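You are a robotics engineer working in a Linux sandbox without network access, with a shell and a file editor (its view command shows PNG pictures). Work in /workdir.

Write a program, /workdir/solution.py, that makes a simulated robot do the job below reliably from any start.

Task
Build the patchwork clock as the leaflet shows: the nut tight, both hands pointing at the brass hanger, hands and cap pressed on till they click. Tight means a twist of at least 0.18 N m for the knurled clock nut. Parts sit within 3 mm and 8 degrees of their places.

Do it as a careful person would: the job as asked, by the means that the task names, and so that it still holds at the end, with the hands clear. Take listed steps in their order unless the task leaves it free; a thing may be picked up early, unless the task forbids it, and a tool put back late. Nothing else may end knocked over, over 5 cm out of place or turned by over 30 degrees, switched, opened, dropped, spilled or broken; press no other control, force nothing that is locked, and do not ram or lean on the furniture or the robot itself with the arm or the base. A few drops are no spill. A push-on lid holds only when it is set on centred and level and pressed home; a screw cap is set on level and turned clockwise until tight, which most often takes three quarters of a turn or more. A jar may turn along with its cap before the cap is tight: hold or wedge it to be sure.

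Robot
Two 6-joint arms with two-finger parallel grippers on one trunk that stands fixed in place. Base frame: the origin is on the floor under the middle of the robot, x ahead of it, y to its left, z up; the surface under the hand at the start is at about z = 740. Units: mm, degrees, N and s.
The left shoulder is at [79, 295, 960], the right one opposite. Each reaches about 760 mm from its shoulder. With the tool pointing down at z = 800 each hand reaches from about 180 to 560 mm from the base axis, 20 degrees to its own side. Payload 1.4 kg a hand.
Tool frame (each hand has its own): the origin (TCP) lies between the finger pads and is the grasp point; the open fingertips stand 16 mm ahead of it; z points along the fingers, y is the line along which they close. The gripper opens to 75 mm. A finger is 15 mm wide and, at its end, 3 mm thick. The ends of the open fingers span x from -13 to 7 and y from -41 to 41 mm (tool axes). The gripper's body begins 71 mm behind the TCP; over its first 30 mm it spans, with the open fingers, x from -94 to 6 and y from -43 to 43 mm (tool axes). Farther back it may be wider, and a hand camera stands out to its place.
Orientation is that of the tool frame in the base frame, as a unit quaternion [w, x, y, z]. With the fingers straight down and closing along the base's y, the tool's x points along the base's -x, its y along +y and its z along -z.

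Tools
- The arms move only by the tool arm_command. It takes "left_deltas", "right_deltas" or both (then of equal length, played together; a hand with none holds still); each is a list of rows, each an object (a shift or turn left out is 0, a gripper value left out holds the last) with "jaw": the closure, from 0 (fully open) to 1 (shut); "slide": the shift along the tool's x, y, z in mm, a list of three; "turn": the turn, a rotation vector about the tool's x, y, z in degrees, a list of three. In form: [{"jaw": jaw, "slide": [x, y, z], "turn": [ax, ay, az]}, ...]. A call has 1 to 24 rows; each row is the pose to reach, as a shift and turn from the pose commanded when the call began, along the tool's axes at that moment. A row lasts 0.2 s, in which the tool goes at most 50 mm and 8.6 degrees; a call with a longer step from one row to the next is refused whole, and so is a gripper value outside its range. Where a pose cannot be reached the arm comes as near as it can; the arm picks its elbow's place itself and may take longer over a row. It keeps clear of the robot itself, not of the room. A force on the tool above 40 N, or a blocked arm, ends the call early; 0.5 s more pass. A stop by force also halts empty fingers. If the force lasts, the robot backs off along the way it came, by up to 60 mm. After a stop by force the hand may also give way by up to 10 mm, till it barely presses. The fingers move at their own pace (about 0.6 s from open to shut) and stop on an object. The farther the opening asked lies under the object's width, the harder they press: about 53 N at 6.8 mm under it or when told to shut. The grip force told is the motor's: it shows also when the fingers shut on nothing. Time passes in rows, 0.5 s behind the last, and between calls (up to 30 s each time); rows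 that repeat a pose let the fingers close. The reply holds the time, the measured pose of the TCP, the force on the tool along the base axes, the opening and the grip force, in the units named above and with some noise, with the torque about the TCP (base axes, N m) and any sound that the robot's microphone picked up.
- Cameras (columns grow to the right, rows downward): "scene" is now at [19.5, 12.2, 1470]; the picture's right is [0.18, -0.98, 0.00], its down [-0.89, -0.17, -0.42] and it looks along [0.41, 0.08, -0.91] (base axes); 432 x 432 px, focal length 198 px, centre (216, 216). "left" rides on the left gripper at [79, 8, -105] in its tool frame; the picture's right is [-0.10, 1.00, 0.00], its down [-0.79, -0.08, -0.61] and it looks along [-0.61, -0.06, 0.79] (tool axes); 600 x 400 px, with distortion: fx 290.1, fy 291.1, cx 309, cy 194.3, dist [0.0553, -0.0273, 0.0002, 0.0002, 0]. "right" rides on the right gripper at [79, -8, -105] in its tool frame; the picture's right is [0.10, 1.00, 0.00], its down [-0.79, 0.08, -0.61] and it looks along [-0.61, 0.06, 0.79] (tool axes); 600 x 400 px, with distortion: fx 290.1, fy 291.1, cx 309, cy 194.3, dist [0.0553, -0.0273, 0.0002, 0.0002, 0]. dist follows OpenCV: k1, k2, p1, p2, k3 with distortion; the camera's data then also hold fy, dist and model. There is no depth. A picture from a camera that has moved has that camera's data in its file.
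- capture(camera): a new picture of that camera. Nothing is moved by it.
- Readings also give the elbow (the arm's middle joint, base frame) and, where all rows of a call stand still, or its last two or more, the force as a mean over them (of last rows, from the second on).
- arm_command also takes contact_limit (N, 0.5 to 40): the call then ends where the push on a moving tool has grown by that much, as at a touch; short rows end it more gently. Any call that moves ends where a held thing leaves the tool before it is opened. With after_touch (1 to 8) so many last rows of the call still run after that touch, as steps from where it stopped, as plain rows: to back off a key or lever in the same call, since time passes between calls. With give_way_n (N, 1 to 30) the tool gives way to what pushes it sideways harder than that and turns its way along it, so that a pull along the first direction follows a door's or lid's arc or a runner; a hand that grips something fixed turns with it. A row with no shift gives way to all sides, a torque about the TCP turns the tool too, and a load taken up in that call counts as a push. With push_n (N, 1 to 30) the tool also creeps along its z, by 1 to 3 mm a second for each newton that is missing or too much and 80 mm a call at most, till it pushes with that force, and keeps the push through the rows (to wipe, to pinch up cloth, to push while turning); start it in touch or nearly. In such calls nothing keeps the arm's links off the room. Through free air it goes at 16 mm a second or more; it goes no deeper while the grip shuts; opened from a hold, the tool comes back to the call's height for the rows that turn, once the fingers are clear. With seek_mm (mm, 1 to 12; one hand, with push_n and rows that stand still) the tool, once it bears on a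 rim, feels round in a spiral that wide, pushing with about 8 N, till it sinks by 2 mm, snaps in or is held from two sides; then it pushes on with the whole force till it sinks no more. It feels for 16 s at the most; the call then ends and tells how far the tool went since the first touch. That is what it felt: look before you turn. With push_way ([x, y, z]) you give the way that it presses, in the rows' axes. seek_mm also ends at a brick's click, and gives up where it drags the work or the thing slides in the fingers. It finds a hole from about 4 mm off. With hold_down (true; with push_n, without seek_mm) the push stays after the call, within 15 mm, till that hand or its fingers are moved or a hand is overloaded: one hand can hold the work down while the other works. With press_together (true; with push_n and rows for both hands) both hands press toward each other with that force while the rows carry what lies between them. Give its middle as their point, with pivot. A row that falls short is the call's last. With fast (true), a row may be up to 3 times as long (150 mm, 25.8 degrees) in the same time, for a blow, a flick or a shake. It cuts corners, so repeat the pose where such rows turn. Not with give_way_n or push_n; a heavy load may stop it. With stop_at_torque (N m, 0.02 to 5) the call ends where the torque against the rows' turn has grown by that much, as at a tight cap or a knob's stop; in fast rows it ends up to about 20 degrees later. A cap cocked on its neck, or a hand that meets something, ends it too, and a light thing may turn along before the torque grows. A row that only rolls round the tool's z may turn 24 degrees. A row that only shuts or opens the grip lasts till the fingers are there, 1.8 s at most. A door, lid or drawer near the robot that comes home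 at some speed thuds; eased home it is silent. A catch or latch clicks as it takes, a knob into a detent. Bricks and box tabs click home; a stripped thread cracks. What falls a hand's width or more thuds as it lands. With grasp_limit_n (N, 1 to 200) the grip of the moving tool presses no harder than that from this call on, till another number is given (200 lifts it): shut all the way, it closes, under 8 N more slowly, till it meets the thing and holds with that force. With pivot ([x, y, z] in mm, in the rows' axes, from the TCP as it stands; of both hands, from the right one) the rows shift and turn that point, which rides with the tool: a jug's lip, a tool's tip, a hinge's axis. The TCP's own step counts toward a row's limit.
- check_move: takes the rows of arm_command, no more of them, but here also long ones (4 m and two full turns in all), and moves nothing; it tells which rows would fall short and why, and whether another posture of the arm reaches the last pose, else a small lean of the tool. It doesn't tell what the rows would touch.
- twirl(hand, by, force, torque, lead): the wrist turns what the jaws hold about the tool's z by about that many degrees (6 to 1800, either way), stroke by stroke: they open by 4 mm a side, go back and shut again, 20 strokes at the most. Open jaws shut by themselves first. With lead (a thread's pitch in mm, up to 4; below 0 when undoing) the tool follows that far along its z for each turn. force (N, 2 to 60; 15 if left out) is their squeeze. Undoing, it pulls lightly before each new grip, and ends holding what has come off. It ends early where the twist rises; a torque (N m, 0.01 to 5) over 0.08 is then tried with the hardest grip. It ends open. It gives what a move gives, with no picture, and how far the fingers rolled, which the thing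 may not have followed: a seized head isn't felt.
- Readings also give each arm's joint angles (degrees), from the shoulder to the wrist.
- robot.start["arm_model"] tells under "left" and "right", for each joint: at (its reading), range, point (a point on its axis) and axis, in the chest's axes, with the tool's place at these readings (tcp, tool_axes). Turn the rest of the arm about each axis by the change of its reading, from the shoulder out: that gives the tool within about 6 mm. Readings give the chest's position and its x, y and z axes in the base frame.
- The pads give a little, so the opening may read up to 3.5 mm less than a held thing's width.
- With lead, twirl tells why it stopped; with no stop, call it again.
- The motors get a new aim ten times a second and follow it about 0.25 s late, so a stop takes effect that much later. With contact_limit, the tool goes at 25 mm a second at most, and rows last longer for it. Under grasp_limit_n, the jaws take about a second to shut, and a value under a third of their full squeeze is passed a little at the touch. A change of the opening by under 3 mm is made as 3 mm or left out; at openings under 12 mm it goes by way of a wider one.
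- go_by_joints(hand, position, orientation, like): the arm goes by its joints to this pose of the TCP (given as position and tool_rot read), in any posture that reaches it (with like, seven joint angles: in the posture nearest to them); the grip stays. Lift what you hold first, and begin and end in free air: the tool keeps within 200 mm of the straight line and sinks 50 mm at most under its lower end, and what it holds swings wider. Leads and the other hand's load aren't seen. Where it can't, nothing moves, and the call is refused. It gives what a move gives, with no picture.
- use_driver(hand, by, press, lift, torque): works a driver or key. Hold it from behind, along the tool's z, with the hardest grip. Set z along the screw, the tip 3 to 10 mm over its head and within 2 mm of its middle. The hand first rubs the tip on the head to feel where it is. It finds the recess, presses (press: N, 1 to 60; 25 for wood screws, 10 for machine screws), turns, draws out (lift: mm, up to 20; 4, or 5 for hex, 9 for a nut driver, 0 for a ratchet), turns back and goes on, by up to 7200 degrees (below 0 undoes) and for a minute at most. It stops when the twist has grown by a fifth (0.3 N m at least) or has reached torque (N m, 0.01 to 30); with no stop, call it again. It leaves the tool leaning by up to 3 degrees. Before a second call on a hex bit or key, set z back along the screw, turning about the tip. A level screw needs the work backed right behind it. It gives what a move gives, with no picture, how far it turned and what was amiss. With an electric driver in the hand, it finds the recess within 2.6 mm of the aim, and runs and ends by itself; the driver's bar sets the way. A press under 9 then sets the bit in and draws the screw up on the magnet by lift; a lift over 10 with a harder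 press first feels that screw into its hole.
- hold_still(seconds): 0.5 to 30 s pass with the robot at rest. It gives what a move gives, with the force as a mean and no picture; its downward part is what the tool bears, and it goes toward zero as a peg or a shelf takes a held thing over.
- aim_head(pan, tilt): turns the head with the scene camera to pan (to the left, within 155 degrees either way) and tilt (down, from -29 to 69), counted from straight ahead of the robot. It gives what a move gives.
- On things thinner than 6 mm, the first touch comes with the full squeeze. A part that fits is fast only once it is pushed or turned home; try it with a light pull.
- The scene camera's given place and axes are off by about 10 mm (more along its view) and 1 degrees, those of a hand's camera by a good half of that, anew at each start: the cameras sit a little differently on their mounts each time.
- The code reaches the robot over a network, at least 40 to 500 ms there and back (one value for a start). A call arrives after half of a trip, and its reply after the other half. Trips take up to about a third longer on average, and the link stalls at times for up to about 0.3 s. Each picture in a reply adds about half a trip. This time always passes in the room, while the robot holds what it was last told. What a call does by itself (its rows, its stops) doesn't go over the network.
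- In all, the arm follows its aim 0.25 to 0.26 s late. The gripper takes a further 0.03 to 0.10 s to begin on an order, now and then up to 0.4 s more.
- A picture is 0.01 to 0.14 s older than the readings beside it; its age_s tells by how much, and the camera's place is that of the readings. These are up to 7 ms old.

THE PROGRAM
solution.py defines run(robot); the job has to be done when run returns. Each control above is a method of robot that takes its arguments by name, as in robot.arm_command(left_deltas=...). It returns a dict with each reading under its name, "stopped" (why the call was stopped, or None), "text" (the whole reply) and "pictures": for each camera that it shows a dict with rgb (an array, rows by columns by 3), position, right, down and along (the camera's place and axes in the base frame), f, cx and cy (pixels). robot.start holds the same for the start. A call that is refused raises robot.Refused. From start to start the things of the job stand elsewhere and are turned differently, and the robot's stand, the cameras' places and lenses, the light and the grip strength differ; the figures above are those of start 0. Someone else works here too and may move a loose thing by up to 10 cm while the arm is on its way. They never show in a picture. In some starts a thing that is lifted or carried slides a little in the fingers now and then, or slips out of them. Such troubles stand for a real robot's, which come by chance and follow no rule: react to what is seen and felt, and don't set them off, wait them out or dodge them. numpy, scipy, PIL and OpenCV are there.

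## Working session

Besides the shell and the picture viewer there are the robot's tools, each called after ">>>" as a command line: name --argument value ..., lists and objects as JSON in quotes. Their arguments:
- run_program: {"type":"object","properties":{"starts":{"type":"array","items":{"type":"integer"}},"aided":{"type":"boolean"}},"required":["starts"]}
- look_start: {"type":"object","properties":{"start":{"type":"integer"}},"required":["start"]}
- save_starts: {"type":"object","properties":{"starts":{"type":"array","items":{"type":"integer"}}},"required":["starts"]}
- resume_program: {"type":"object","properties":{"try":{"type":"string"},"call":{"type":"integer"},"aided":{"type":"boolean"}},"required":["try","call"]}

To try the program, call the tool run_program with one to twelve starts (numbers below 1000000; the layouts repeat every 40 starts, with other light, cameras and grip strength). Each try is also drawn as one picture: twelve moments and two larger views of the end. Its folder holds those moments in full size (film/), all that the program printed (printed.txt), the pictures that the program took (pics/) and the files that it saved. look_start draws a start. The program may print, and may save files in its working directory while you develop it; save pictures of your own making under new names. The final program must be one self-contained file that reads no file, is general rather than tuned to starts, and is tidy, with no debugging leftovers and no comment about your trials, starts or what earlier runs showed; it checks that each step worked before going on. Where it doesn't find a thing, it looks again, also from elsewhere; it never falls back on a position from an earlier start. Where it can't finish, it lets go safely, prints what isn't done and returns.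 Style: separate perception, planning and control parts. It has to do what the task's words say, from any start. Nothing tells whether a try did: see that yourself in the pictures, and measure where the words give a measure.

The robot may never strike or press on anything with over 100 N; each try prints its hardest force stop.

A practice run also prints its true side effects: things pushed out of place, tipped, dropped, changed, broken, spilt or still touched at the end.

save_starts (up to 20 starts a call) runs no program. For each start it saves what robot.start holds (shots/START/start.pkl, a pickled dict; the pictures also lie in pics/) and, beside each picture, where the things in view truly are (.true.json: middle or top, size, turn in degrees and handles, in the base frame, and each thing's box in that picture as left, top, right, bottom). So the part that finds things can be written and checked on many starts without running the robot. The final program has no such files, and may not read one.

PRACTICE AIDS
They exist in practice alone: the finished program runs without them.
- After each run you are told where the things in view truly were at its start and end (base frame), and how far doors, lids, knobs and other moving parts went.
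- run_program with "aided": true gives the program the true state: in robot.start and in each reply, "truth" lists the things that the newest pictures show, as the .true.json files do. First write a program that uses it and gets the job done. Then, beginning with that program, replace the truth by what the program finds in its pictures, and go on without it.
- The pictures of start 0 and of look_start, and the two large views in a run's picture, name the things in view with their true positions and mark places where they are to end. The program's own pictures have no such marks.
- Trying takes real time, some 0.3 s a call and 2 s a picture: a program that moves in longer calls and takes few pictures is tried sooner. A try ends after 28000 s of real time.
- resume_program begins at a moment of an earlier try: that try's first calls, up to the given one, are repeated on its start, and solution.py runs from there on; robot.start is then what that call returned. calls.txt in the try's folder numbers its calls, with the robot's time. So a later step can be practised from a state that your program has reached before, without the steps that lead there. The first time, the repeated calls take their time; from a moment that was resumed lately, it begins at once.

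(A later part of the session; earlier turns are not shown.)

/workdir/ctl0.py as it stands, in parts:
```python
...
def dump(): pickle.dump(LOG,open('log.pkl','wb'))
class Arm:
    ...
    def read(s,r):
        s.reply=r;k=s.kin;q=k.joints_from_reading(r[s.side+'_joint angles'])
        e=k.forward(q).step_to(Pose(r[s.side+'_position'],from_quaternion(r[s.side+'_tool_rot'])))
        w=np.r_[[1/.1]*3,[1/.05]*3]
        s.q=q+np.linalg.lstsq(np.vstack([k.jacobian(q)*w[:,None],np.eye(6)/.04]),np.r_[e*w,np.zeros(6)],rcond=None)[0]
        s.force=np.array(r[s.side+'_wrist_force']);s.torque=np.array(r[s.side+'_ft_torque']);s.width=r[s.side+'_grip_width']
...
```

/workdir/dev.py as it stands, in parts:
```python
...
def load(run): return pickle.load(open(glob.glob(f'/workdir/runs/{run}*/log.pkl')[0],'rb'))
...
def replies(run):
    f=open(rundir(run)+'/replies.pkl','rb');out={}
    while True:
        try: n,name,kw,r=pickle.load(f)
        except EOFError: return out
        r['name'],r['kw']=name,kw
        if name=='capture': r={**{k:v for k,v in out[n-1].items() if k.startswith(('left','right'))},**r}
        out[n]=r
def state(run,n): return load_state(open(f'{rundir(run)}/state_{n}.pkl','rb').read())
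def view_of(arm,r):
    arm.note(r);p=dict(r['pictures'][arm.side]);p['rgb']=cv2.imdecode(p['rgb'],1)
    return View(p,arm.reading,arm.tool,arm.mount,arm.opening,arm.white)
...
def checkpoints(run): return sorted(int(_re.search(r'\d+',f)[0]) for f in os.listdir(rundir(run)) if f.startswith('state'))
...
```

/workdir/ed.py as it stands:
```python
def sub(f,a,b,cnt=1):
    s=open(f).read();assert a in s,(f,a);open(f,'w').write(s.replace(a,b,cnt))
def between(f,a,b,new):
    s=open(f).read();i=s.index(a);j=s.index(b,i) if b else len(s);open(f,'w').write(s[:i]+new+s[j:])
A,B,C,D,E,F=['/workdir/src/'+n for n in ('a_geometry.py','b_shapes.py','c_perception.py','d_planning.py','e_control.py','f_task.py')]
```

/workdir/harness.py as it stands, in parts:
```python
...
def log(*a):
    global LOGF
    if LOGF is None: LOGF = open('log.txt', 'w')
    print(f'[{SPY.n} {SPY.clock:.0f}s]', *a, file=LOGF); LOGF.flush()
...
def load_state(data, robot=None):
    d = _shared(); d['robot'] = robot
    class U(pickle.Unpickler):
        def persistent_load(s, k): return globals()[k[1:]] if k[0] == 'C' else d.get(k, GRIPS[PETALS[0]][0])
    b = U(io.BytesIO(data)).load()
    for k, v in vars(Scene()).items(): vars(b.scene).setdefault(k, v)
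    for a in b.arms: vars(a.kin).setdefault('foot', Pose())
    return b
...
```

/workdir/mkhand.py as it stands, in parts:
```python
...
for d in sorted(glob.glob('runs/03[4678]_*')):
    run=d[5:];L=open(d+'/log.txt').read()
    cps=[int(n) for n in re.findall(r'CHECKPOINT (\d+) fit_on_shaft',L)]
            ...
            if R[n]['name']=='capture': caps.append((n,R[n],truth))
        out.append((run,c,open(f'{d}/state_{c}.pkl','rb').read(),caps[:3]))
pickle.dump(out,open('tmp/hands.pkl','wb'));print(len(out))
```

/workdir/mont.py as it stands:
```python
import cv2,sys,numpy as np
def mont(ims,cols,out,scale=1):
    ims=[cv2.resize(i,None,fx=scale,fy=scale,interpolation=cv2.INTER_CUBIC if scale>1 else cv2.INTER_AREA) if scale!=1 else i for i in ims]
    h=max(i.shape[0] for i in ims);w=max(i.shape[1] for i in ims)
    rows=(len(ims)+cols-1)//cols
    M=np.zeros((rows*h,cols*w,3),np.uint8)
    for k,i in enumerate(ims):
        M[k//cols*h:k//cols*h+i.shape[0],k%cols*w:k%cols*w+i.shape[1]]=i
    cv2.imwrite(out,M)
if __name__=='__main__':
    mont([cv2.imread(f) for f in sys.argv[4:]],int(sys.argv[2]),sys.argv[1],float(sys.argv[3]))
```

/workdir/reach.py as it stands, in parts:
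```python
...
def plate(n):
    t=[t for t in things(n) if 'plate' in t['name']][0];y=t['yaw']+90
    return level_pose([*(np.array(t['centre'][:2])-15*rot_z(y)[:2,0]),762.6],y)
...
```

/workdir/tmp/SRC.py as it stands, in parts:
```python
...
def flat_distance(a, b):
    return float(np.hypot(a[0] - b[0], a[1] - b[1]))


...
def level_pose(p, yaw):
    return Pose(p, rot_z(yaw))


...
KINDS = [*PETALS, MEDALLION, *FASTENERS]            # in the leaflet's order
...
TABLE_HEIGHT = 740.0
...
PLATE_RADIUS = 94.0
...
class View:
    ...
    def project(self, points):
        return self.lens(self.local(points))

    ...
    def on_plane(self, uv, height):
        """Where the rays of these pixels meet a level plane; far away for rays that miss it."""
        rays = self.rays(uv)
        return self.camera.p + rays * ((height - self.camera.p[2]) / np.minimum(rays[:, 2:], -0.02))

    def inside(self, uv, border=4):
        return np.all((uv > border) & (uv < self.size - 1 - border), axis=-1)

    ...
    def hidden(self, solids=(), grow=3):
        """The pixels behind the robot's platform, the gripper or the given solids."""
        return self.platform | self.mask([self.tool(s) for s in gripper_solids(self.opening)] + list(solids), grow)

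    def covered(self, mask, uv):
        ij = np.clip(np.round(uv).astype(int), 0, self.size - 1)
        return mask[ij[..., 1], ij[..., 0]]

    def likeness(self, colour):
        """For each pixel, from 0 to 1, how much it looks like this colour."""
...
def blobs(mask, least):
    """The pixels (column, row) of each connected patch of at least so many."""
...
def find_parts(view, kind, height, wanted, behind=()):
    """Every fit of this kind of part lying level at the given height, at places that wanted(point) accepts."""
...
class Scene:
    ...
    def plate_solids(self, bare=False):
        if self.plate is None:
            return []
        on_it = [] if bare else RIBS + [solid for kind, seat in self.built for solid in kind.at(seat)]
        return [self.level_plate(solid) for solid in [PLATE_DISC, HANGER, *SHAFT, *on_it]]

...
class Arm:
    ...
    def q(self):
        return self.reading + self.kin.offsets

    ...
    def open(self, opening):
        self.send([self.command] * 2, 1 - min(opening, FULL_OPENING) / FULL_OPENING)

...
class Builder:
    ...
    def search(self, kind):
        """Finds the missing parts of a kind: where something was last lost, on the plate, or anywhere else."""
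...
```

View /workdir/tmp/a.png

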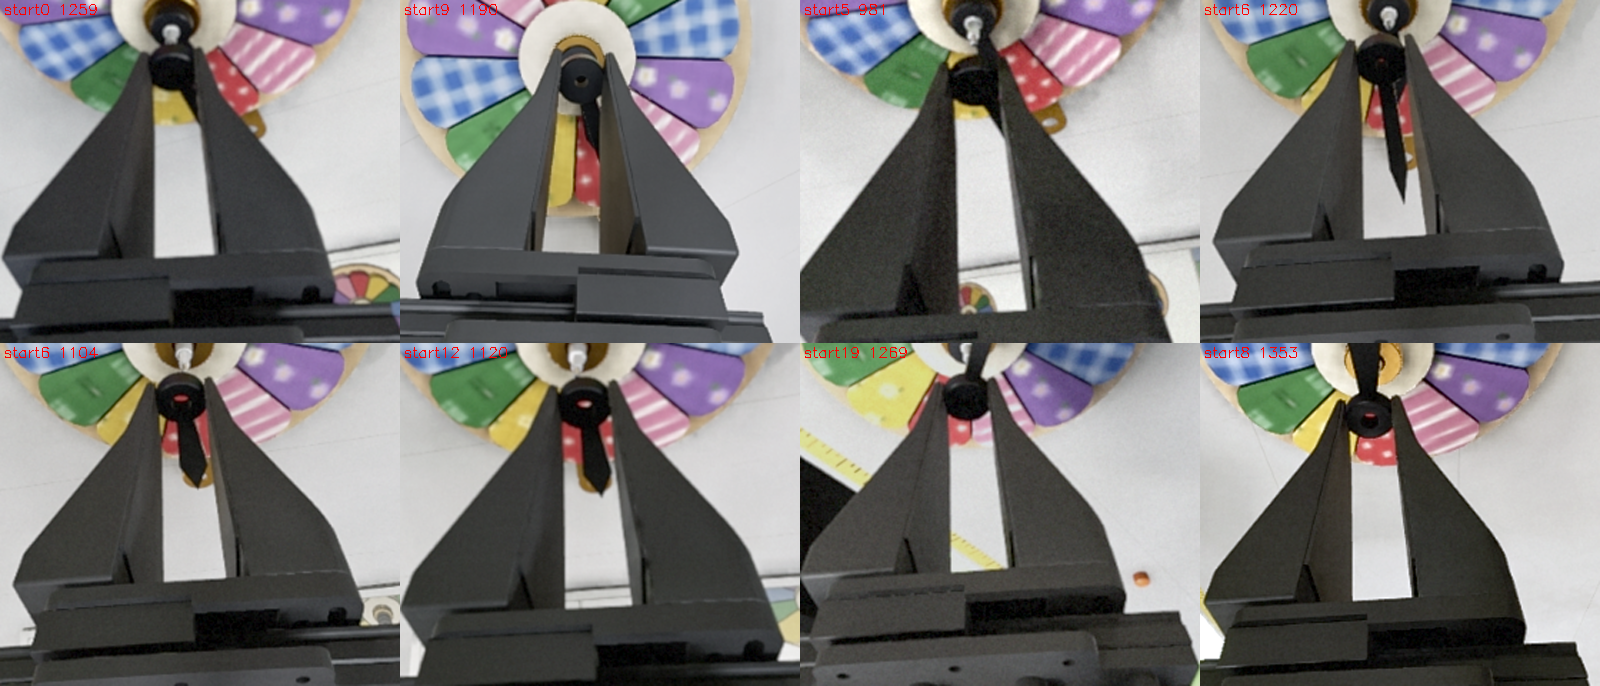

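```bash
cd /workdir && python - <<'EOF'
from dev import *
R=replies('038_start15')
ns=[n for n in range(1,76) if R[n]['name']=='capture']
b=state('038_start15',checkpoints('038_start15')[0])
best=[]
for n in ns:
    side=list(R[n]['pictures'])[0];v=view_of(b.arms[side=='right'],R[n]);p=np.array([751,-130,744.])
    if v.inside(v.project(p),60): best.append((np.linalg.norm(v.camera.p-p),n))
print(sorted(best)[:6],checkpoints('038_start15')[:3],checkpoints('038_start15')[-14:])
mont([cv2.imdecode(list(R[n]['pictures'].values())[0]['rgb'],1)[...,::-1].copy() for _,n in sorted(best)[:2]],2,'tmp/a.png',1.3)
EOF
```

```text
[(np.float64(494.9680578096187), 34), (np.float64(501.3957076395655), 65), (np.float64(516.6547684212113), 32), (np.float64(551.8933789546722), 28), (np.float64(553.7899742435088), 30), (np.float64(577.8890247472212), 36)] [97, 112, 127] [1298, 1330, 1363, 1377, 1396, 1471, 1503, 1538, 1578, 1588, 1599, 1627, 1667, 1701]
```

View /workdir/tmp/a.png

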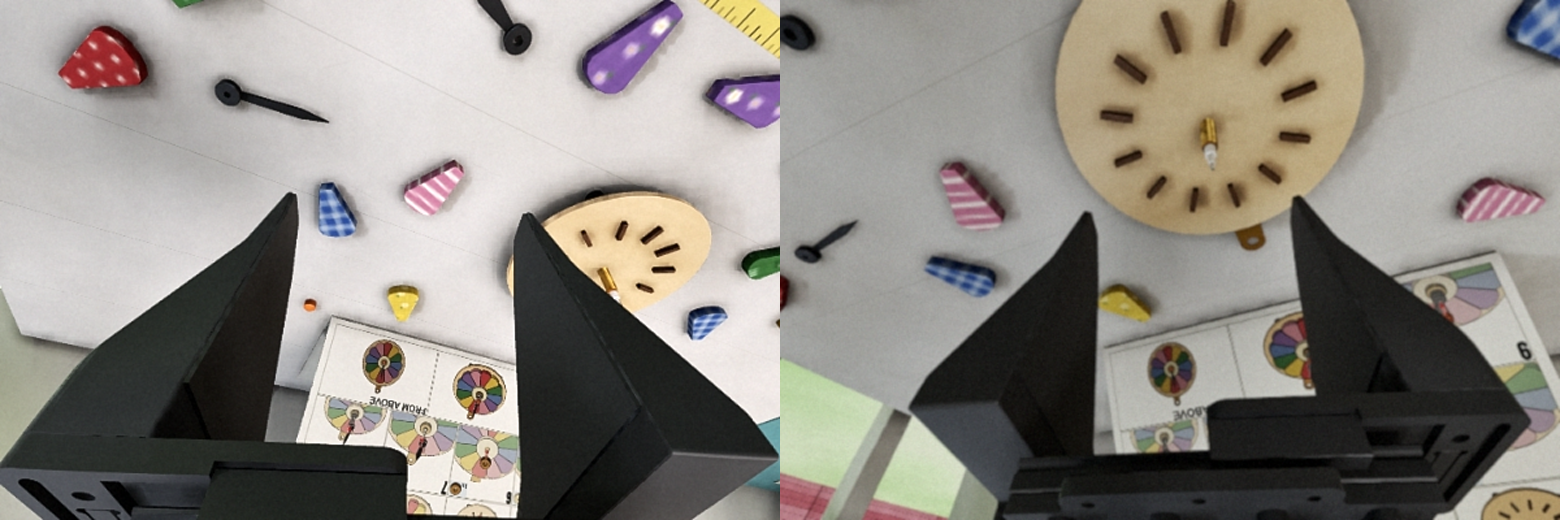

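```bash
cd /workdir && cat > mkstock.py <<'EOF'
from dev import *
import re
for d in sorted(glob.glob('runs/03[78]_*')):
    run=d[5:];L=open(d+'/log.txt').read()
    m=re.search(r'\[(\d+) \d+s\] offsets.* plate \[(.*?)\] (\S+)',L);n0=int(m[1]);plate=level_pose(np.array(m[2].split(),float),float(m[3]))
    parts=[(k,np.array(p.split(),float)) for k,p in re.findall(r'\]  part (.*?) \[(.*?)\]',L)]
    R=replies(run);c=checkpoints(run)[0]
    caps=[(n,R[n]) for n in range(1,n0+1) if R[n]['name']=='capture']
    pickle.dump((open(f'{d}/state_{c}.pkl','rb').read(),caps,(plate.p,plate.yaw),parts,[R[n].get('truth') for n in range(0,n0+1) if R[n].get('truth')][-1]),open(f'tmp/stock_{run}.pkl','wb'))
    print(run,n0,len(caps),len(parts),re.findall('CALIBRATE (\w+)',L))
EOF
python mkstock.py
cat > tsight.py <<'EOF'
from dev import *
from multiprocessing import Pool
def one(f):
    st,caps,(pp,py),parts,T=pickle.load(open(f,'rb'));b=load_state(st);b.scene.plate=plate=level_pose(pp,py);b.scene.built=[]
    views=[view_of(b.arms[list(r['pictures'])[0]=='right'],r) for n,r in caps];behind=b.scene.plate_solids()
    groups=[]
    for (n,_),view in zip(caps,views):
        def wanted(point):
            return (np.linalg.norm(point - view.camera.p) < 620 and point[0] < 850 and abs(point[1]) < 720 and flat_distance(point, plate.p) > PLATE_RADIUS - 10)
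        for kind in KINDS:
            for fit in find_parts(view, kind, TABLE_HEIGHT, wanted, behind):
                weight = (fit.agreement * fit.visible) ** 2 * 300 / np.linalg.norm(fit.pose.p - view.camera.p)
                group = next((g for g in groups if g[0] is kind and flat_distance(g[1][0][1].p, fit.pose.p) < 18), None)
                if group is None: groups.append((kind, [(weight, fit.pose,n)]))
                else: group[1].append((weight, fit.pose,n))
    out=[]
    for k,seen in groups:
        p=max(seen,key=lambda s:s[0])[1].p
        true=any(k.name==kn and flat_distance(p,q)<20 for kn,q in parts)
        could=sum(bool(v.inside(v.project(p),12)) and not v.covered(v.hidden(behind),v.project(p)) and np.linalg.norm(p-v.camera.p)<620 for v in views)
        out.append((f[10:-4],k.name,true,len(seen),could,round(sum(s[0] for s in seen),2),round(max(s[0] for s in seen),2),p[:2].round().tolist(),[s[2] for s in seen][:4]))
    return out
if __name__=='__main__':
    rows=sum(Pool(2).map(one,sorted(glob.glob('tmp/stock_*.pkl'))),[]);pickle.dump(rows,open('tmp/sight.pkl','wb'))
EOF
time OMP_NUM_THREADS=1 python tsight.py; python - <<'EOF'
import pickle
rows=pickle.load(open('/workdir/tmp/sight.pkl','rb'))
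T=[r for r in rows if r[2]];Fa=[r for r in rows if not r[2]]
print(len(T),len(Fa))
print('weakest true');[print(r) for r in sorted(T,key=lambda r:r[5])[:25]]
print('strongest false');[print(r) for r in sorted(Fa,key=lambda r:-r[5])[:40]]
import collections;print(collections.Counter((r[1],r[3]) for r in Fa))
EOF
```

```text
037_start1 76 29 17 ['True']
037_start10 74 29 17 ['True']
037_start11 77 29 17 ['True']
037_start12 76 29 17 ['True']
037_start15 148 58 17 ['False', 'True']
037_start2 77 29 17 ['True']
037_start3 75 29 17 ['True']
037_start4 76 29 17 ['True']
037_start5 76 29 17 ['True']
037_start7 75 29 17 ['True']
037_start8 78 29 17 ['True']
037_start9 76 29 17 ['True']
038_start0 76 29 17 ['True']
038_start13 79 29 17 ['True']
038_start14 74 29 17 ['True']
038_start15 75 29 17 ['True']
038_start16 78 29 17 ['True']
038_start17 75 29 17 ['True']
038_start18 153 58 17 ['False', 'True']
038_start19 162 58 17 ['False', 'True']
038_start2 150 54 17 ['False', 'True']
038_start4 79 29 17 ['True']
038_start5 76 29 17 ['True']
038_start6 76 29 17 ['True']
414 315
weakest true
('038_start18', 'yellow petal', True, 1, np.int64(12), np.float64(0.08), np.float64(0.08), [167.0, 45.0], [146])
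('038_start19', 'minute hand', True, 1, np.int64(11), np.float64(0.26), np.float64(0.26), [500.0, -314.0], [38])
('038_start19', 'hour hand', True, 1, np.int64(16), np.float64(0.33), np.float64(0.33), [420.0, -202.0], [38])
('038_start19', 'yellow petal', True, 1, np.int64(19), np.float64(0.35), np.float64(0.35), [588.0, -163.0], [38])
('038_start19', 'red petal', True, 1, np.int64(16), np.float64(0.39), np.float64(0.39), [540.0, -245.0], [38])
('037_start8', 'minute hand', True, 1, np.int64(2), np.float64(0.51), np.float64(0.51), [299.0, -359.0], [25])
('037_start7', 'medallion', True, 2, np.int64(2), np.float64(0.55), np.float64(0.35), [414.0, 384.0], [7, 9])
('037_start10', 'minute hand', True, 1, np.int64(2), np.float64(0.56), np.float64(0.56), [353.0, -408.0], [26])
('038_start15', 'medallion', True, 2, np.int64(2), np.float64(0.63), np.float64(0.33), [351.0, 393.0], [7, 47])
('037_start11', 'green petal', True, 2, np.int64(1), np.float64(0.65), np.float64(0.47), [256.0, -381.0], [25, 27])
('037_start12', 'minute hand', True, 2, np.int64(4), np.float64(0.72), np.float64(0.5), [430.0, -340.0], [26, 28])
('038_start4', 'medallion', True, 2, np.int64(2), np.float64(0.74), np.float64(0.4), [361.0, 536.0], [5, 7])
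('037_start4', 'medallion', True, 2, np.int64(2), np.float64(0.76), np.float64(0.42), [361.0, 535.0], [5, 7])
('038_start16', 'hour hand', True, 2, np.int64(2), np.float64(0.79), np.float64(0.53), [249.0, -318.0], [18, 25])
('038_start13', 'yellow petal', True, 2, np.int64(1), np.float64(0.8), np.float64(0.51), [241.0, 537.0], [5, 7])
('037_start7', 'pink petal', True, 3, np.int64(3), np.float64(0.87), np.float64(0.48), [253.0, 431.0], [5, 48, 58])
('038_start16', 'medallion', True, 3, np.int64(3), np.float64(0.89), np.float64(0.33), [598.0, 511.0], [8, 10, 12])
('037_start11', 'medallion', True, 3, np.int64(3), np.float64(0.96), np.float64(0.33), [284.0, 468.0], [6, 8, 51])
('038_start14', 'medallion', True, 3, np.int64(3), np.float64(0.97), np.float64(0.47), [404.0, 557.0], [5, 7, 9])
('037_start9', 'minute hand', True, 2, np.int64(2), np.float64(0.98), np.float64(0.52), [344.0, -557.0], [24, 26])
('037_start1', 'minute hand', True, 2, np.int64(2), np.float64(1.01), np.float64(0.56), [293.0, -511.0], [24, 26])
('038_start19', 'green petal', True, 2, np.int64(13), np.float64(1.01), np.float64(0.59), [652.0, -239.0], [38, 50])
('037_start3', 'minute hand', True, 3, np.int64(4), np.float64(1.03), np.float64(0.58), [401.0, -331.0], [15, 24, 26])
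('037_start7', 'blue petal', True, 2, np.int64(2), np.float64(1.03), np.float64(0.58), [211.0, 539.0], [5, 48])
('037_start1', 'hour hand', True, 3, np.int64(3), np.float64(1.08), np.float64(0.51), [298.0, -346.0], [17, 24, 26])
strongest false
('037_start15', 'hour hand', False, 15, np.int64(14), np.float64(3.38), np.float64(0.31), [518.0, -252.0], [13, 15, 24, 26])
('038_start2', 'hour hand', False, 14, np.int64(14), np.float64(3.2), np.float64(0.32), [383.0, -234.0], [15, 24, 26, 36])
('038_start15', 'hour hand', False, 10, np.int64(9), np.float64(2.26), np.float64(0.31), [517.0, -253.0], [13, 15, 24, 26])
('038_start19', 'minute hand', False, 12, np.int64(16), np.float64(1.96), np.float64(0.21), [434.0, -198.0], [25, 40, 42, 48])
('037_start15', 'minute hand', False, 13, np.int64(14), np.float64(1.86), np.float64(0.18), [397.0, -80.0], [15, 19, 34, 36])
('038_start13', 'hour hand', False, 8, np.int64(8), np.float64(1.86), np.float64(0.31), [479.0, -281.0], [15, 24, 26, 28])
('037_start11', 'hour hand', False, 7, np.int64(6), np.float64(1.81), np.float64(0.37), [289.0, -219.0], [18, 25, 37, 39])
('037_start2', 'hour hand', False, 7, np.int64(7), np.float64(1.67), np.float64(0.3), [382.0, -238.0], [15, 24, 26, 36])
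('038_start6', 'hour hand', False, 6, np.int64(6), np.float64(1.47), np.float64(0.33), [419.0, -273.0], [15, 24, 26, 36])
('038_start19', 'hour hand', False, 8, np.int64(11), np.float64(1.4), np.float64(0.24), [516.0, -308.0], [21, 25, 44, 48])
('038_start15', 'minute hand', False, 10, np.int64(10), np.float64(1.38), np.float64(0.18), [396.0, -79.0], [15, 19, 34, 36])
('038_start14', 'hour hand', False, 6, np.int64(6), np.float64(1.37), np.float64(0.28), [428.0, -271.0], [15, 24, 26, 28])
('038_start18', 'hour hand', False, 6, np.int64(6), np.float64(1.27), np.float64(0.3), [391.0, -455.0], [25, 27, 29, 104])
('038_start14', 'minute hand', False, 9, np.int64(9), np.float64(1.25), np.float64(0.17), [355.0, -152.0], [15, 17, 19, 24])
('038_start16', 'hour hand', False, 5, np.int64(5), np.float64(1.23), np.float64(0.32), [321.0, -279.0], [18, 25, 27, 39])
('038_start17', 'minute hand', False, 7, np.int64(7), np.float64(1.06), np.float64(0.21), [345.0, -163.0], [15, 17, 19, 36])
('037_start7', 'hour hand', False, 5, np.int64(4), np.float64(1.05), np.float64(0.31), [338.0, -308.0], [17, 24, 26, 53])
('037_start5', 'minute hand', False, 6, np.int64(6), np.float64(1.02), np.float64(0.2), [450.0, -297.0], [15, 24, 26, 28])
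('037_start8', 'minute hand', False, 6, np.int64(6), np.float64(1.02), np.float64(0.21), [367.0, -247.0], [16, 25, 27, 37])
('037_start4', 'hour hand', False, 4, np.int64(5), np.float64(1.0), np.float64(0.28), [431.0, -325.0], [24, 26, 28, 36])
('037_start3', 'cap', False, 4, np.int64(6), np.float64(0.98), np.float64(0.35), [756.0, 299.0], [13, 15, 17, 63])
('037_start2', 'cap', False, 3, np.int64(6), np.float64(0.96), np.float64(0.42), [731.0, 214.0], [13, 15, 17])
('038_start13', 'minute hand', False, 7, np.int64(7), np.float64(0.94), np.float64(0.16), [415.0, -173.0], [15, 19, 24, 26])
('038_start18', 'minute hand', False, 6, np.int64(6), np.float64(0.94), np.float64(0.18), [300.0, -467.0], [25, 27, 67, 104])
('038_start5', 'minute hand', False, 6, np.int64(6), np.float64(0.94), np.float64(0.2), [451.0, -297.0], [15, 24, 26, 28])
('038_start19', 'hour hand', False, 5, np.int64(11), np.float64(0.91), np.float64(0.27), [512.0, -308.0], [38, 50, 114, 124])
('038_start4', 'hour hand', False, 4, np.int64(5), np.float64(0.91), np.float64(0.25), [433.0, -326.0], [24, 26, 28, 36])
('037_start4', 'cap', False, 3, np.int64(7), np.float64(0.89), np.float64(0.32), [687.0, 292.0], [13, 15, 17])
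('037_start5', 'cap', False, 2, np.int64(3), np.float64(0.89), np.float64(0.45), [827.0, 202.0], [9, 11])
('038_start4', 'cap', False, 3, np.int64(8), np.float64(0.89), np.float64(0.38), [691.0, 263.0], [5, 9, 11])
('038_start0', 'minute hand', False, 6, np.int64(9), np.float64(0.86), np.float64(0.17), [371.0, -94.0], [15, 19, 36, 43])
('038_start4', 'cap', False, 3, np.int64(6), np.float64(0.86), np.float64(0.32), [686.0, 291.0], [13, 15, 17])
('038_start2', 'cap', False, 3, np.int64(10), np.float64(0.85), np.float64(0.32), [730.0, 191.0], [9, 11, 86])
('038_start2', 'cap', False, 3, np.int64(9), np.float64(0.84), np.float64(0.3), [731.0, 215.0], [13, 15, 17])
('038_start5', 'hour hand', False, 3, np.int64(4), np.float64(0.82), np.float64(0.34), [466.0, -452.0], [24, 26, 28])
('037_start12', 'hour hand', False, 4, np.int64(4), np.float64(0.8), np.float64(0.27), [434.0, -341.0], [15, 26, 28, 36])
('037_start2', 'cap', False, 2, np.int64(6), np.float64(0.8), np.float64(0.44), [735.0, 194.0], [9, 11])
('037_start10', 'cap', False, 2, np.int64(6), np.float64(0.77), np.float64(0.49), [710.0, 202.0], [13, 17])
('037_start11', 'minute hand', False, 5, np.int64(5), np.float64(0.77), np.float64(0.19), [248.0, -233.0], [18, 25, 39, 42])
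('037_start5', 'hour hand', False, 3, np.int64(4), np.float64(0.77), np.float64(0.32), [464.0, -454.0], [24, 26, 28])
Counter({('hour hand', 1): 64, ('cap', 1): 59, ('nut', 1): 33, ('minute hand', 1): 21, ('yellow petal', 1): 20, ('hour hand', 2): 17, ('cap', 2): 12, ('hour hand', 3): 12, ('nut', 2): 9, ('cap', 3): 7, ('minute hand', 5): 6, ('nut', 3): 5, ('hour hand', 4): 5, ('minute hand', 6): 5, ('minute hand', 3): 4, ('blue petal', 1): 4, ('green petal', 1): 3, ('hour hand', 5): 3, ('hour hand', 6): 3, ('minute hand', 2): 3, ('hour hand', 7): 2, ('red petal', 1): 2, ('minute hand', 4): 2, ('hour hand', 8): 2, ('minute hand', 7): 2, ('hour hand', 15): 1, ('minute hand', 13): 1, ('cap', 4): 1, ('purple petal', 1): 1, ('minute hand', 9): 1, ('hour hand', 10): 1, ('minute hand', 10): 1, ('minute hand', 12): 1, ('hour hand', 14): 1, ('medallion', 1): 1})/workdir/mkstock.py:10: SyntaxWarning: invalid escape sequence '\w'
  print(run,n0,len(caps),len(parts),re.findall('CALIBRATE (\w+)',L))

real	4m10.601s
user	7m35.967s
sys	0m1.722s
```

```bash
cd /workdir && cat > tyel.py <<'EOF'
from dev import *
ims=[]
for f in sorted(glob.glob('tmp/stock_038*.pkl')):
    st,caps,(pp,py),parts,T=pickle.load(open(f,'rb'));b=load_state(st)
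    A=[];Bq=[];pts=[]
    for n,r in caps[-29:]:
        v=view_of(b.arms[list(r['pictures'])[0]=='right'],r);m=(v.likeness('yellow')>.5)&~v.hidden()
        for px in blobs(cv2.morphologyEx(m.astype(np.uint8),cv2.MORPH_CLOSE,np.ones((7,7))),100):
            s=v.on_plane(px,740.);e=np.sqrt(np.linalg.eigvalsh(np.cov(s[:,:2].T))*12)
            px=px[m[px[:,1],px[:,0]]];h=np.median(v.hsv[px[:,1],px[:,0]],axis=0)
            if any(k=='yellow petal' and flat_distance(q,s.mean(0))<20 for k,q in parts): A.append(h)
            elif e[1]>100 and e[0]<50 and s[:,0].mean()<400: Bq.append(h);pts.append(s[:,:2])
    P=np.vstack(pts);k=np.polyfit(P[:,1],P[:,0],1);res=P[:,0]-np.polyval(k,P[:,1])
    gaps=sorted((round(q[0]-np.polyval(k,q[1])),kn) for kn,q in parts)[:3]
    print(f[10:-4],'petal',np.percentile(A,[10,90],axis=0).T.ravel(),'ruler',np.percentile(Bq,[10,90],axis=0).T.ravel(),len(Bq),'line',k,'res',np.percentile(res,[1,99]),'y',np.percentile(P[:,1],[0.2,99.8]),gaps)
EOF
python tyel.py
```

```text
038_start0 petal [48.06 50.08  0.6   0.66  0.96  1.18] ruler [50.79 52.36  0.45  0.54  1.02  1.18] 21 line [  0.   270.74] res [-8.11  7.74] y [-333.69  564.9 ] [(50, 'purple petal'), (50, 'purple petal'), (51, 'red petal')]
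038_start13 petal [45.98 47.42  0.68  0.71  0.76  1.09] ruler [49.38 51.65  0.57  0.63  0.49  0.65] 17 line [ -0.   171.69] res [-9.32  8.41] y [-240.54  584.5 ] [(43, 'red petal'), (69, 'yellow petal'), (81, 'blue petal')]
038_start14 petal [47.4  50.55  0.6   0.66  0.74  1.1 ] ruler [51.49 53.09  0.43  0.52  1.    1.12] 20 line [ -0.05 275.43] res [-24.07  24.52] y [-330.74 1755.95] [(33, 'nut'), (69, 'hour hand'), (87, 'red petal')]
038_start15 petal [48.34 50.91  0.58  0.63  0.89  1.11] ruler [51.74 52.54  0.45  0.53  0.96  1.09] 20 line [  0.   320.59] res [-26.87   9.03] y [-331.21  578.44] [(29, 'medallion'), (32, 'purple petal'), (48, 'purple petal')]
038_start16 petal [45.63 47.58  0.64  0.72  0.79  1.08] ruler [47.78 49.57  0.61  0.71  0.49  0.65] 25 line [ -0.   171.27] res [-9.95  8.93] y [-307.25  579.85] [(31, 'red petal'), (34, 'purple petal'), (77, 'hour hand')]
038_start17 petal [49.16 50.47  0.62  0.65  0.97  1.07] ruler [52.1  53.01  0.44  0.51  0.97  1.11] 16 line [  0.   270.98] res [-9.09  8.73] y [-334.54  564.3 ] [(61, 'minute hand'), (71, 'yellow petal'), (72, 'pink petal')]
038_start18 petal [50.08 51.12  0.57  0.63  1.02  1.13] ruler [48.36 52.05  0.54  0.68  0.38  0.47] 17 line [ -0.   171.99] res [-8.84  7.93] y [-479.15  348.38] [(-5, 'yellow petal'), (29, 'blue petal'), (47, 'blue petal')]
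038_start19 petal [48.55 51.6   0.59  0.64  0.75  1.06] ruler [52.63 53.8   0.44  0.48  0.99  1.21] 8 line [ -0.   272.48] res [-8.46 10.37] y [-285.53  429.01] [(60, 'green petal'), (63, 'red petal'), (93, 'purple petal')]
038_start2 petal [46.9  49.23  0.62  0.68  0.92  1.08] ruler [47.79 49.89  0.56  0.7   0.43  0.68] 29 line [  0.   170.46] res [-9.27  7.75] y [-364.83  518.66] [(22, 'hour hand'), (77, 'green petal'), (119, 'red petal')]
038_start4 petal [48.16 50.75  0.6   0.66  0.85  1.12] ruler [47.09 49.06  0.62  0.69  0.44  0.56] 15 line [  0.   171.08] res [-8.74  8.39] y [-224.46  459.49] [(44, 'red petal'), (54, 'purple petal'), (121, 'green petal')]
038_start5 petal [46.98 49.2   0.63  0.68  0.99  1.17] ruler [49.57 50.56  0.53  0.57  0.94  1.09] 20 line [ -0.   271.41] res [-8.67  8.33] y [-424.56 1009.78] [(50, 'purple petal'), (58, 'red petal'), (115, 'green petal')]
038_start6 petal [49.15 51.6   0.58  0.65  0.94  1.07] ruler [52.61 53.62  0.44  0.51  0.98  1.1 ] 17 line [  0.   271.14] res [-8.18  7.99] y [-382.17  508.6 ] [(42, 'green petal'), (43, 'medallion'), (58, 'purple petal')]
```

```bash
cd /workdir && cat > tmp/e1.py <<'EOF'
from ed import *
s=open('/workdir/tsight.py').read()
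s=s.replace("groups.append((kind, [(weight, fit.pose,n)]))","groups.append((kind, [(weight, fit.pose,n,view.camera.p)]))").replace("group[1].append((weight, fit.pose,n))","group[1].append((weight, fit.pose,n,view.camera.p))")
s=s.replace("[s[2] for s in seen][:4]))","[s[2] for s in seen][:4],np.array([[s[0],*s[1].p,*s[3]] for s in seen])))")
s=s.replace("for n,r in caps];","for n,r in caps[-29:]];caps=caps[-29:];")
open('/workdir/tsight.py','w').write(s)
EOF
PYTHONPATH=. python tmp/e1.py; time OMP_NUM_THREADS=1 python tsight.py; cat > tsure.py <<'EOF'
import pickle,numpy as np
rows=pickle.load(open('/workdir/tmp/sight.pkl','rb'))
def stat(a):
    p,c=a[:,1:4],a[:,4:7];sl=(p-c)[:,:2]/(c-p)[:,2:];pos=p[:,:2]+sl*(p[:,2:]-740)
    d=sl-sl.mean(0);par=np.sqrt((d**2).sum());return par,((pos-pos.mean(0))*d).sum()/(par**2+1e-9)
R=[(r[:9],*stat(r[9])) for r in rows]
T=[r for r in R if r[0][2]];Fa=[r for r in R if not r[0][2] and 'hand' not in r[0][1]]
print('true, least parallax');[print(r[0][:2],r[0][3],r[0][5],r[0][7],'%.2f %.1f'%r[1:]) for r in sorted(T,key=lambda r:r[1])[:16]]
print('true, most height');[print(r[0][:2],r[0][3],r[0][5],r[0][7],'%.2f %.1f'%r[1:]) for r in sorted(T,key=lambda r:-abs(r[2]))[:12]]
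print('false, most parallax');[print(r[0][:2],r[0][3],r[0][5],r[0][7],'%.2f %.1f'%r[1:]) for r in sorted(Fa,key=lambda r:-r[1])[:24]]
EOF
python tsure.py
```

```text
true, least parallax
('037_start10', 'minute hand') 1 0.56 [353.0, -408.0] 0.00 0.0
('037_start8', 'minute hand') 1 0.51 [299.0, -359.0] 0.00 0.0
('038_start18', 'yellow petal') 1 0.08 [167.0, 45.0] 0.00 0.0
('038_start16', 'blue petal') 2 1.19 [335.0, 507.0] 0.13 -20.1
('037_start12', 'nut') 2 1.29 [595.0, 536.0] 0.13 -11.4
('037_start9', 'minute hand') 2 0.98 [344.0, -557.0] 0.13 -21.4
('037_start11', 'green petal') 2 0.65 [256.0, -381.0] 0.14 -3.6
('037_start1', 'minute hand') 2 1.01 [293.0, -511.0] 0.14 -19.4
('037_start9', 'pink petal') 2 1.08 [490.0, -427.0] 0.14 -12.8
('037_start2', 'red petal') 2 1.35 [340.0, -404.0] 0.14 -16.8
('038_start13', 'purple petal') 2 1.58 [370.0, 503.0] 0.14 -22.1
('037_start10', 'purple petal') 2 1.51 [360.0, -485.0] 0.14 -29.8
('038_start4', 'yellow petal') 2 1.64 [366.0, 438.0] 0.14 -20.0
('037_start4', 'yellow petal') 2 1.62 [366.0, 437.0] 0.14 -22.0
('038_start4', 'medallion') 2 0.74 [361.0, 536.0] 0.14 -22.9
('037_start4', 'medallion') 2 0.76 [361.0, 535.0] 0.14 -25.4
true, most height
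('037_start10', 'purple petal') 2 1.51 [360.0, -485.0] 0.14 -29.8
('037_start4', 'medallion') 2 0.76 [361.0, 535.0] 0.14 -25.4
('038_start4', 'medallion') 2 0.74 [361.0, 536.0] 0.14 -22.9
('038_start13', 'purple petal') 2 1.58 [370.0, 503.0] 0.14 -22.1
('037_start4', 'yellow petal') 2 1.62 [366.0, 437.0] 0.14 -22.0
('037_start9', 'minute hand') 2 0.98 [344.0, -557.0] 0.13 -21.4
('038_start16', 'blue petal') 2 1.19 [335.0, 507.0] 0.13 -20.1
('038_start4', 'yellow petal') 2 1.64 [366.0, 438.0] 0.14 -20.0
('037_start1', 'minute hand') 2 1.01 [293.0, -511.0] 0.14 -19.4
('037_start10', 'red petal') 3 1.5 [624.0, 389.0] 0.17 -19.0
('037_start12', 'minute hand') 2 0.72 [430.0, -340.0] 0.15 -18.1
('037_start3', 'nut') 2 1.41 [494.0, 557.0] 0.29 -18.0
false, most parallax
('037_start10', 'nut') 3 0.28 [664.0, 69.0] 0.61 25.0
('037_start8', 'nut') 3 0.36 [744.0, 195.0] 0.52 30.8
('037_start10', 'nut') 3 0.33 [676.0, 90.0] 0.47 24.7
('037_start8', 'nut') 3 0.54 [730.0, 227.0] 0.35 30.9
('038_start16', 'nut') 2 0.36 [712.0, 99.0] 0.35 23.0
('038_start4', 'cap') 3 0.89 [691.0, 263.0] 0.31 15.1
('037_start12', 'nut') 2 0.3 [790.0, 226.0] 0.26 42.9
('037_start4', 'cap') 3 0.89 [687.0, 292.0] 0.21 31.2
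('038_start4', 'cap') 3 0.86 [686.0, 291.0] 0.21 31.5
('037_start3', 'cap') 4 0.98 [756.0, 299.0] 0.20 35.5
('038_start13', 'nut') 2 0.31 [668.0, 269.0] 0.20 40.1
('037_start10', 'cap') 2 0.77 [710.0, 202.0] 0.19 49.3
('038_start13', 'cap') 2 0.25 [699.0, 383.0] 0.19 42.9
('037_start11', 'cap') 3 0.74 [713.0, 275.0] 0.17 28.9
('037_start2', 'cap') 3 0.96 [731.0, 214.0] 0.16 34.2
('037_start10', 'cap') 2 0.3 [774.0, 70.0] 0.11 80.1
('037_start10', 'cap') 2 0.42 [699.0, 160.0] 0.09 52.3
('037_start5', 'cap') 2 0.89 [827.0, 202.0] 0.09 58.1
('038_start16', 'cap') 2 0.59 [724.0, 168.0] 0.08 54.2
('037_start2', 'cap') 2 0.8 [735.0, 194.0] 0.08 51.0
('037_start4', 'cap') 2 0.57 [687.0, 259.0] 0.08 36.3
('037_start7', 'cap') 2 0.61 [679.0, 360.0] 0.07 50.9
('038_start13', 'cap') 2 0.67 [705.0, 352.0] 0.06 44.0
('037_start15', 'nut') 2 0.25 [819.0, 146.0] 0.06 27.3
real	3m24.518s
user	6m25.296s
sys	0m1.095s
```

```bash
cd /workdir && cat >> tsure.py <<'EOF'
print('true, highest');[print(r[0][:2],r[0][3],r[0][5],r[0][7],'%.2f %.1f'%r[1:]) for r in sorted(T,key=lambda r:-r[2])[:8]]
print('false, low');[print(r[0][:2],r[0][3],r[0][5],r[0][7],'%.2f %.1f'%r[1:]) for r in sorted(Fa,key=lambda r:r[2]) if r[1]>0.02 and r[2]<23]
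H=[r for r in R if not r[0][2] and 'hand' in r[0][1]]
print('false hands away from hands');[print(r[0][:2],r[0][3],r[0][5],r[0][7],'%.2f %.1f'%r[1:]) for r in H if r[1]>.02 and not any(t[0][0]==r[0][0] and 'hand' in t[0][1] and np.hypot(*np.subtract(t[0][7],r[0][7]))<20 for t in T)]
print('false singles');import collections;print([(r[0][1],r[0][7],float(r[0][5])) for r in Fa if r[1]<.02 and r[0][7][0]<600])
EOF
python tsure.py | sed -n '/true, highest/,$p'
```

```text
true, highest
('037_start10', 'pink petal') 8 2.32 [212.0, 166.0] 2.00 6.5
('037_start2', 'yellow petal') 4 1.98 [511.0, -331.0] 1.53 5.7
('038_start2', 'yellow petal') 3 1.76 [513.0, -330.0] 2.88 5.6
('038_start2', 'purple petal') 3 1.52 [601.0, -242.0] 2.82 5.6
('037_start7', 'blue petal') 2 1.03 [211.0, 539.0] 1.34 5.3
('037_start11', 'red petal') 6 2.24 [207.0, 408.0] 1.44 5.2
('038_start2', 'cap') 2 1.89 [477.0, -245.0] 0.52 5.1
('038_start2', 'pink petal') 7 2.45 [553.0, -155.0] 2.72 5.0
false, low
('038_start4', 'cap') 3 0.89 [691.0, 263.0] 0.31 15.1
false hands away from hands
('037_start10', 'hour hand') 2 0.18 [671.0, -133.0] 0.07 40.7
('037_start10', 'hour hand') 2 0.18 [678.0, -103.0] 0.15 16.6
('037_start11', 'hour hand') 2 0.12 [662.0, -14.0] 0.10 39.4
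('037_start11', 'hour hand') 2 0.19 [664.0, -52.0] 0.10 25.4
('037_start15', 'hour hand') 2 0.17 [465.0, 272.0] 0.54 4.9
('037_start2', 'hour hand') 2 0.14 [692.0, -113.0] 0.11 31.9
('037_start3', 'hour hand') 3 0.42 [567.0, 335.0] 1.17 -2.0
('037_start4', 'hour hand') 4 0.36 [698.0, -36.0] 0.28 23.7
('037_start5', 'hour hand') 2 0.18 [651.0, 236.0] 0.13 -19.1
('037_start8', 'hour hand') 3 0.24 [736.0, -11.0] 0.24 22.8
('038_start13', 'hour hand') 2 0.24 [660.0, 47.0] 0.22 24.5
('038_start14', 'hour hand') 3 0.42 [475.0, 321.0] 0.44 -1.5
('038_start17', 'hour hand') 3 0.41 [390.0, 323.0] 1.03 -0.9
('038_start19', 'hour hand') 3 0.22 [778.0, 103.0] 0.18 34.5
('038_start19', 'hour hand') 2 0.19 [648.0, 480.0] 0.03 146.0
('038_start19', 'hour hand') 2 0.21 [390.0, 332.0] 0.02 122.5
('038_start4', 'hour hand') 4 0.32 [690.0, -43.0] 0.29 31.1
('038_start5', 'hour hand') 2 0.27 [652.0, 241.0] 0.06 -19.9
false singles
[('yellow petal', [165.0, 394.0], 0.09), ('yellow petal', [164.0, -412.0], 0.15), ('yellow petal', [167.0, -132.0], 0.06), ('yellow petal', [168.0, -339.0], 0.11), ('nut', [232.0, -407.0], 0.21), ('nut', [129.0, 268.0], 0.06), ('cap', [240.0, 473.0], 0.21), ('blue petal', [280.0, 180.0], 0.16), ('yellow petal', [164.0, -353.0], 0.12), ('green petal', [548.0, -119.0], 0.06), ('blue petal', [192.0, 212.0], 0.1), ('yellow petal', [164.0, 395.0], 0.11), ('yellow petal', [161.0, -363.0], 0.13), ('yellow petal', [267.0, 460.0], 0.06), ('yellow petal', [267.0, -411.0], 0.12), ('cap', [226.0, 62.0], 0.14), ('yellow petal', [165.0, 379.0], 0.09), ('nut', [165.0, 152.0], 0.06), ('nut', [373.0, 333.0], 0.43), ('yellow petal', [218.0, -78.0], 0.06), ('purple petal', [360.0, 280.0], 0.09), ('nut', [233.0, -410.0], 0.21), ('green petal', [515.0, -517.0], 0.06), ('cap', [239.0,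 -159.0], 0.08), ('nut', [227.0, 393.0], 0.08), ('blue petal', [227.0, 172.0], 0.17), ('nut', [335.0, -124.0], 0.11), ('nut', [232.0, -405.0], 0.23), ('nut', [124.0, 390.0], 0.03), ('cap', [124.0, 384.0], 0.23), ('cap', [237.0, -154.0], 0.05), ('cap', [276.0, 491.0], 0.2), ('cap', [284.0, 540.0], 0.16), ('cap', [294.0, 465.0], 0.18), ('cap', [238.0, -25.0], 0.14), ('cap', [285.0, 135.0], 0.09), ('cap', [291.0, 313.0], 0.15), ('nut', [458.0, -295.0], 0.07), ('yellow petal', [167.0, -16.0], 0.06), ('blue petal', [246.0, 172.0], 0.13), ('yellow petal', [164.0, 111.0], 0.09), ('yellow petal', [165.0, 394.0], 0.11), ('yellow petal', [266.0, 460.0], 0.12), ('yellow petal', [267.0, -412.0], 0.13), ('cap', [223.0, 62.0], 0.12), ('cap', [219.0, 83.0], 0.12), ('cap', [239.0, 122.0], 0.15), ('cap', [239.0, -194.0], 0.09)]
```

```bash
cd /workdir && python - <<'EOF'
import re,glob,numpy as np
M=[]
for f in sorted(glob.glob('runs/03[78]_*/log.txt')):
    for m in re.finditer(r'\[(\d+) \d+s\]   travel miss (\w+) \[(.*?)\]',open(f).read()):
        v=np.array(m[3].split(),float);M.append((np.linalg.norm(v[:3]),np.linalg.norm(v[3:]),f[5:-8],int(m[1]),m[2],v))
a=np.array([m[:2] for m in M]);print(len(a),np.percentile(a,[50,90,99,99.5,99.9],axis=0).T)
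np.set_printoptions(precision=1,suppress=True)
for m in sorted(M,key=lambda m:-m[0])[:40]: print('%.0f %.1f'%m[:2],*m[2:])
EOF
grep -h "TEXT" runs/03[78]_*/log.txt | sed -E 's/^\[[0-9]+ [0-9]+s\] +//; s/[-0-9.]+/N/g' | cut -c1-150 | sort | uniq -c | sort -rn | head -30
```

```text
3773 [[ 1.67167581  3.54312158  7.15548231 20.96588101 52.41513606]
 [ 0.33045423  0.67005967  1.43718357  5.10047753 13.14962604]]
108 6.7 038_start18 282 left [ -20.7   10.2 -105.7    2.1    2.2   -5.9]
66 14.8 038_start19 41 right [-65.6   2.   10.5   0.3  14.8  -1.5]
57 15.3 038_start19 37 right [ 55.8  -6.    9.9  -2.6 -15.1   0.6]
53 13.5 038_start19 2 right [ 38.3 -22.2  29.6  -7.9 -11.    1.1]
52 13.3 038_start19 7 right [ 37.8 -22.8  27.8  -7.9 -10.6   1.2]
52 13.1 038_start19 11 right [ 37.8 -22.7  27.2  -7.8 -10.5   1.1]
52 13.1 038_start19 19 right [ 37.8 -22.9  26.9  -7.8 -10.4   1.1]
52 13.0 038_start19 15 right [ 37.9 -22.8  26.6  -7.8 -10.3   1.1]
51 12.9 038_start19 23 right [ 37.8 -22.7  26.4  -7.8 -10.3   1.1]
51 12.9 038_start19 27 right [ 37.4 -23.2  26.3  -7.9 -10.2   1.1]
51 12.9 038_start19 31 right [ 37.4 -23.2  26.2  -7.8 -10.2   1.1]
39 6.2 037_start9 1073 right [  8.9 -37.9  -3.9  -0.7   1.2  -6.1]
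38 5.3 037_start9 1075 right [  6.8 -37.3  -2.9  -0.7   1.   -5.2]
36 5.6 037_start9 1065 right [ 14.  -33.1  -1.2  -0.1   0.7  -5.6]
34 6.9 038_start14 330 right [-15.7  28.1  10.1   5.3   4.5  -0.4]
30 7.9 038_start19 111 right [ 2.2 29.9  0.1  7.8 -0.3 -0.9]
29 7.2 038_start19 39 right [-28.6  -5.4   2.8  -1.2   7.1  -0.6]
28 5.8 037_start9 1095 right [ -6.7 -27.4   1.2  -0.7   0.3  -5.8]
25 5.0 038_start19 115 right [-23.9  -1.6   6.7  -0.7   5.   -0.7]
20 5.1 038_start14 297 right [-9.6 17.9 -0.9  3.5  3.1 -1.9]
15 3.0 038_start19 1227 right [ -7.1  -2.3 -13.2  -0.6   2.7  -1.2]
14 3.4 038_start14 336 right [-12.7   0.1  -6.5   0.5   3.1  -1.2]
12 1.2 038_start0 284 right [ -3.7  -2.5 -10.8  -0.7   0.9   0.1]
10 1.1 037_start7 272 left [-4.5  5.2 -7.6  0.8  0.8  0.2]
10 1.3 038_start19 58 right [-1.4 -4.3 -8.6 -0.9  0.9  0.1]
10 1.2 038_start0 238 right [-3.2 -1.5 -8.9 -0.7  0.9  0.1]
9 1.7 038_start19 43 right [-4.7  0.6 -7.8  0.5  1.6  0.2]
9 0.7 038_start4 588 left [-4.3  1.5 -7.5  0.1  0.6 -0.1]
9 0.9 038_start19 137 right [-0.7 -2.6 -8.3 -0.4  0.8 -0.1]
9 1.1 038_start5 281 left [-1.5  2.3 -8.2  0.8  0.7 -0.3]
8 1.7 037_start9 916 left [ 7.9 -0.3  2.9  0.3 -1.6 -0.3]
8 1.4 038_start15 391 right [-4.6 -4.  -5.6 -0.4  1.3 -0.3]
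8 1.7 037_start9 353 left [ 8.1  1.1  0.7  0.4 -1.6 -0.3]
8 0.9 037_start10 993 right [-4.3 -3.3 -6.1 -0.7  0.5  0.1]
8 1.1 038_start15 1398 left [-3.1  2.8 -6.7  0.7  0.8 -0.1]
8 1.8 037_start4 568 left [ 7.2  0.3  2.7  0.5 -1.7  0.1]
7 0.7 037_start4 930 left [ 5.9  3.3 -2.5  0.7 -0.4 -0. ]
7 0.7 038_start4 673 left [-6.5  2.4 -1.9  0.3  0.6 -0.1]
7 1.2 038_start13 110 left [ 6.8  1.1  1.8  0.5 -1.1  0. ]
7 1.1 038_start4 708 left [-5.6  2.6 -3.5  0.3  1.1 -0.1]
     78 TEXT check_move None every row is in reach
     54 TEXT arm_command None heard: snap
     22 TEXT arm_command stopped in row N (left hand): the torque grew by the amount asked; the commanded pose is now the measured one stopped in row N (left 
     16 TEXT arm_command stopped in row N (right hand): the force on the tool passed its limit at N N (the readings are from after the stop); the commanded po
     12 TEXT arm_command None left hand out of reach, approached as far as the arm can: row N (row N: the arm would meet the robot's body; short by N mm and N
     10 TEXT arm_command None right hand out of reach, approached as far as the arm can: row N (row N: the arm would meet the robot's body; short by N mm and 
      8 TEXT check_move None left hand would fall short: row N, N (row N: the arm would meet the robot's body; short by N mm and N degrees; no clear posture r
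      4 TEXT arm_command None the right forearm leant on something, up to N N
      3 TEXT check_move None right hand would fall short: row N, N (row N: the arm would meet the robot's body; short by N mm and N degrees; no clear posture 
      3 TEXT check_move None left hand would fall short: row N (row N: the arm would meet the robot's body; short by N mm and N degrees; no clear posture reac
      2 TEXT check_move None left hand would fall short: row N, N, N, N (row N: joint N at its end (N is at the shoulder); short by N mm and N degrees; anothe
      2 TEXT arm_command stopped in row N (right hand): the arm was blocked (arm near the robot's body); the commanded pose is now the measured one stopped in
      2 TEXT arm_command stopped in row N (left hand): the held thing left the tool; the commanded pose is now the measured one stopped in row N (left hand): 
      1 TEXT go_by_joints None the right forearm leant on something, up to N N
      1 TEXT check_move None right hand would fall short: row N (row N: the arm would meet the robot's body; short by N mm and N degrees; no clear posture rea
      1 TEXT check_move None left hand would fall short: row N, N, N (row N: joint N at its end (N is at the shoulder); short by N mm and N degrees; no clear 
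      1 TEXT check_move None left hand would fall short: row N (row N: joint N at its end (N is at the shoulder); short by N mm and N degrees; another posture
      1 TEXT arm_command stopped in row N (right hand): the torque grew by the amount asked; the commanded pose is now the measured one stopped in row N (righ
      1 TEXT arm_command stopped in row N (right hand): the held thing left the tool; the commanded pose is now the measured one stopped in row N (right hand)
```

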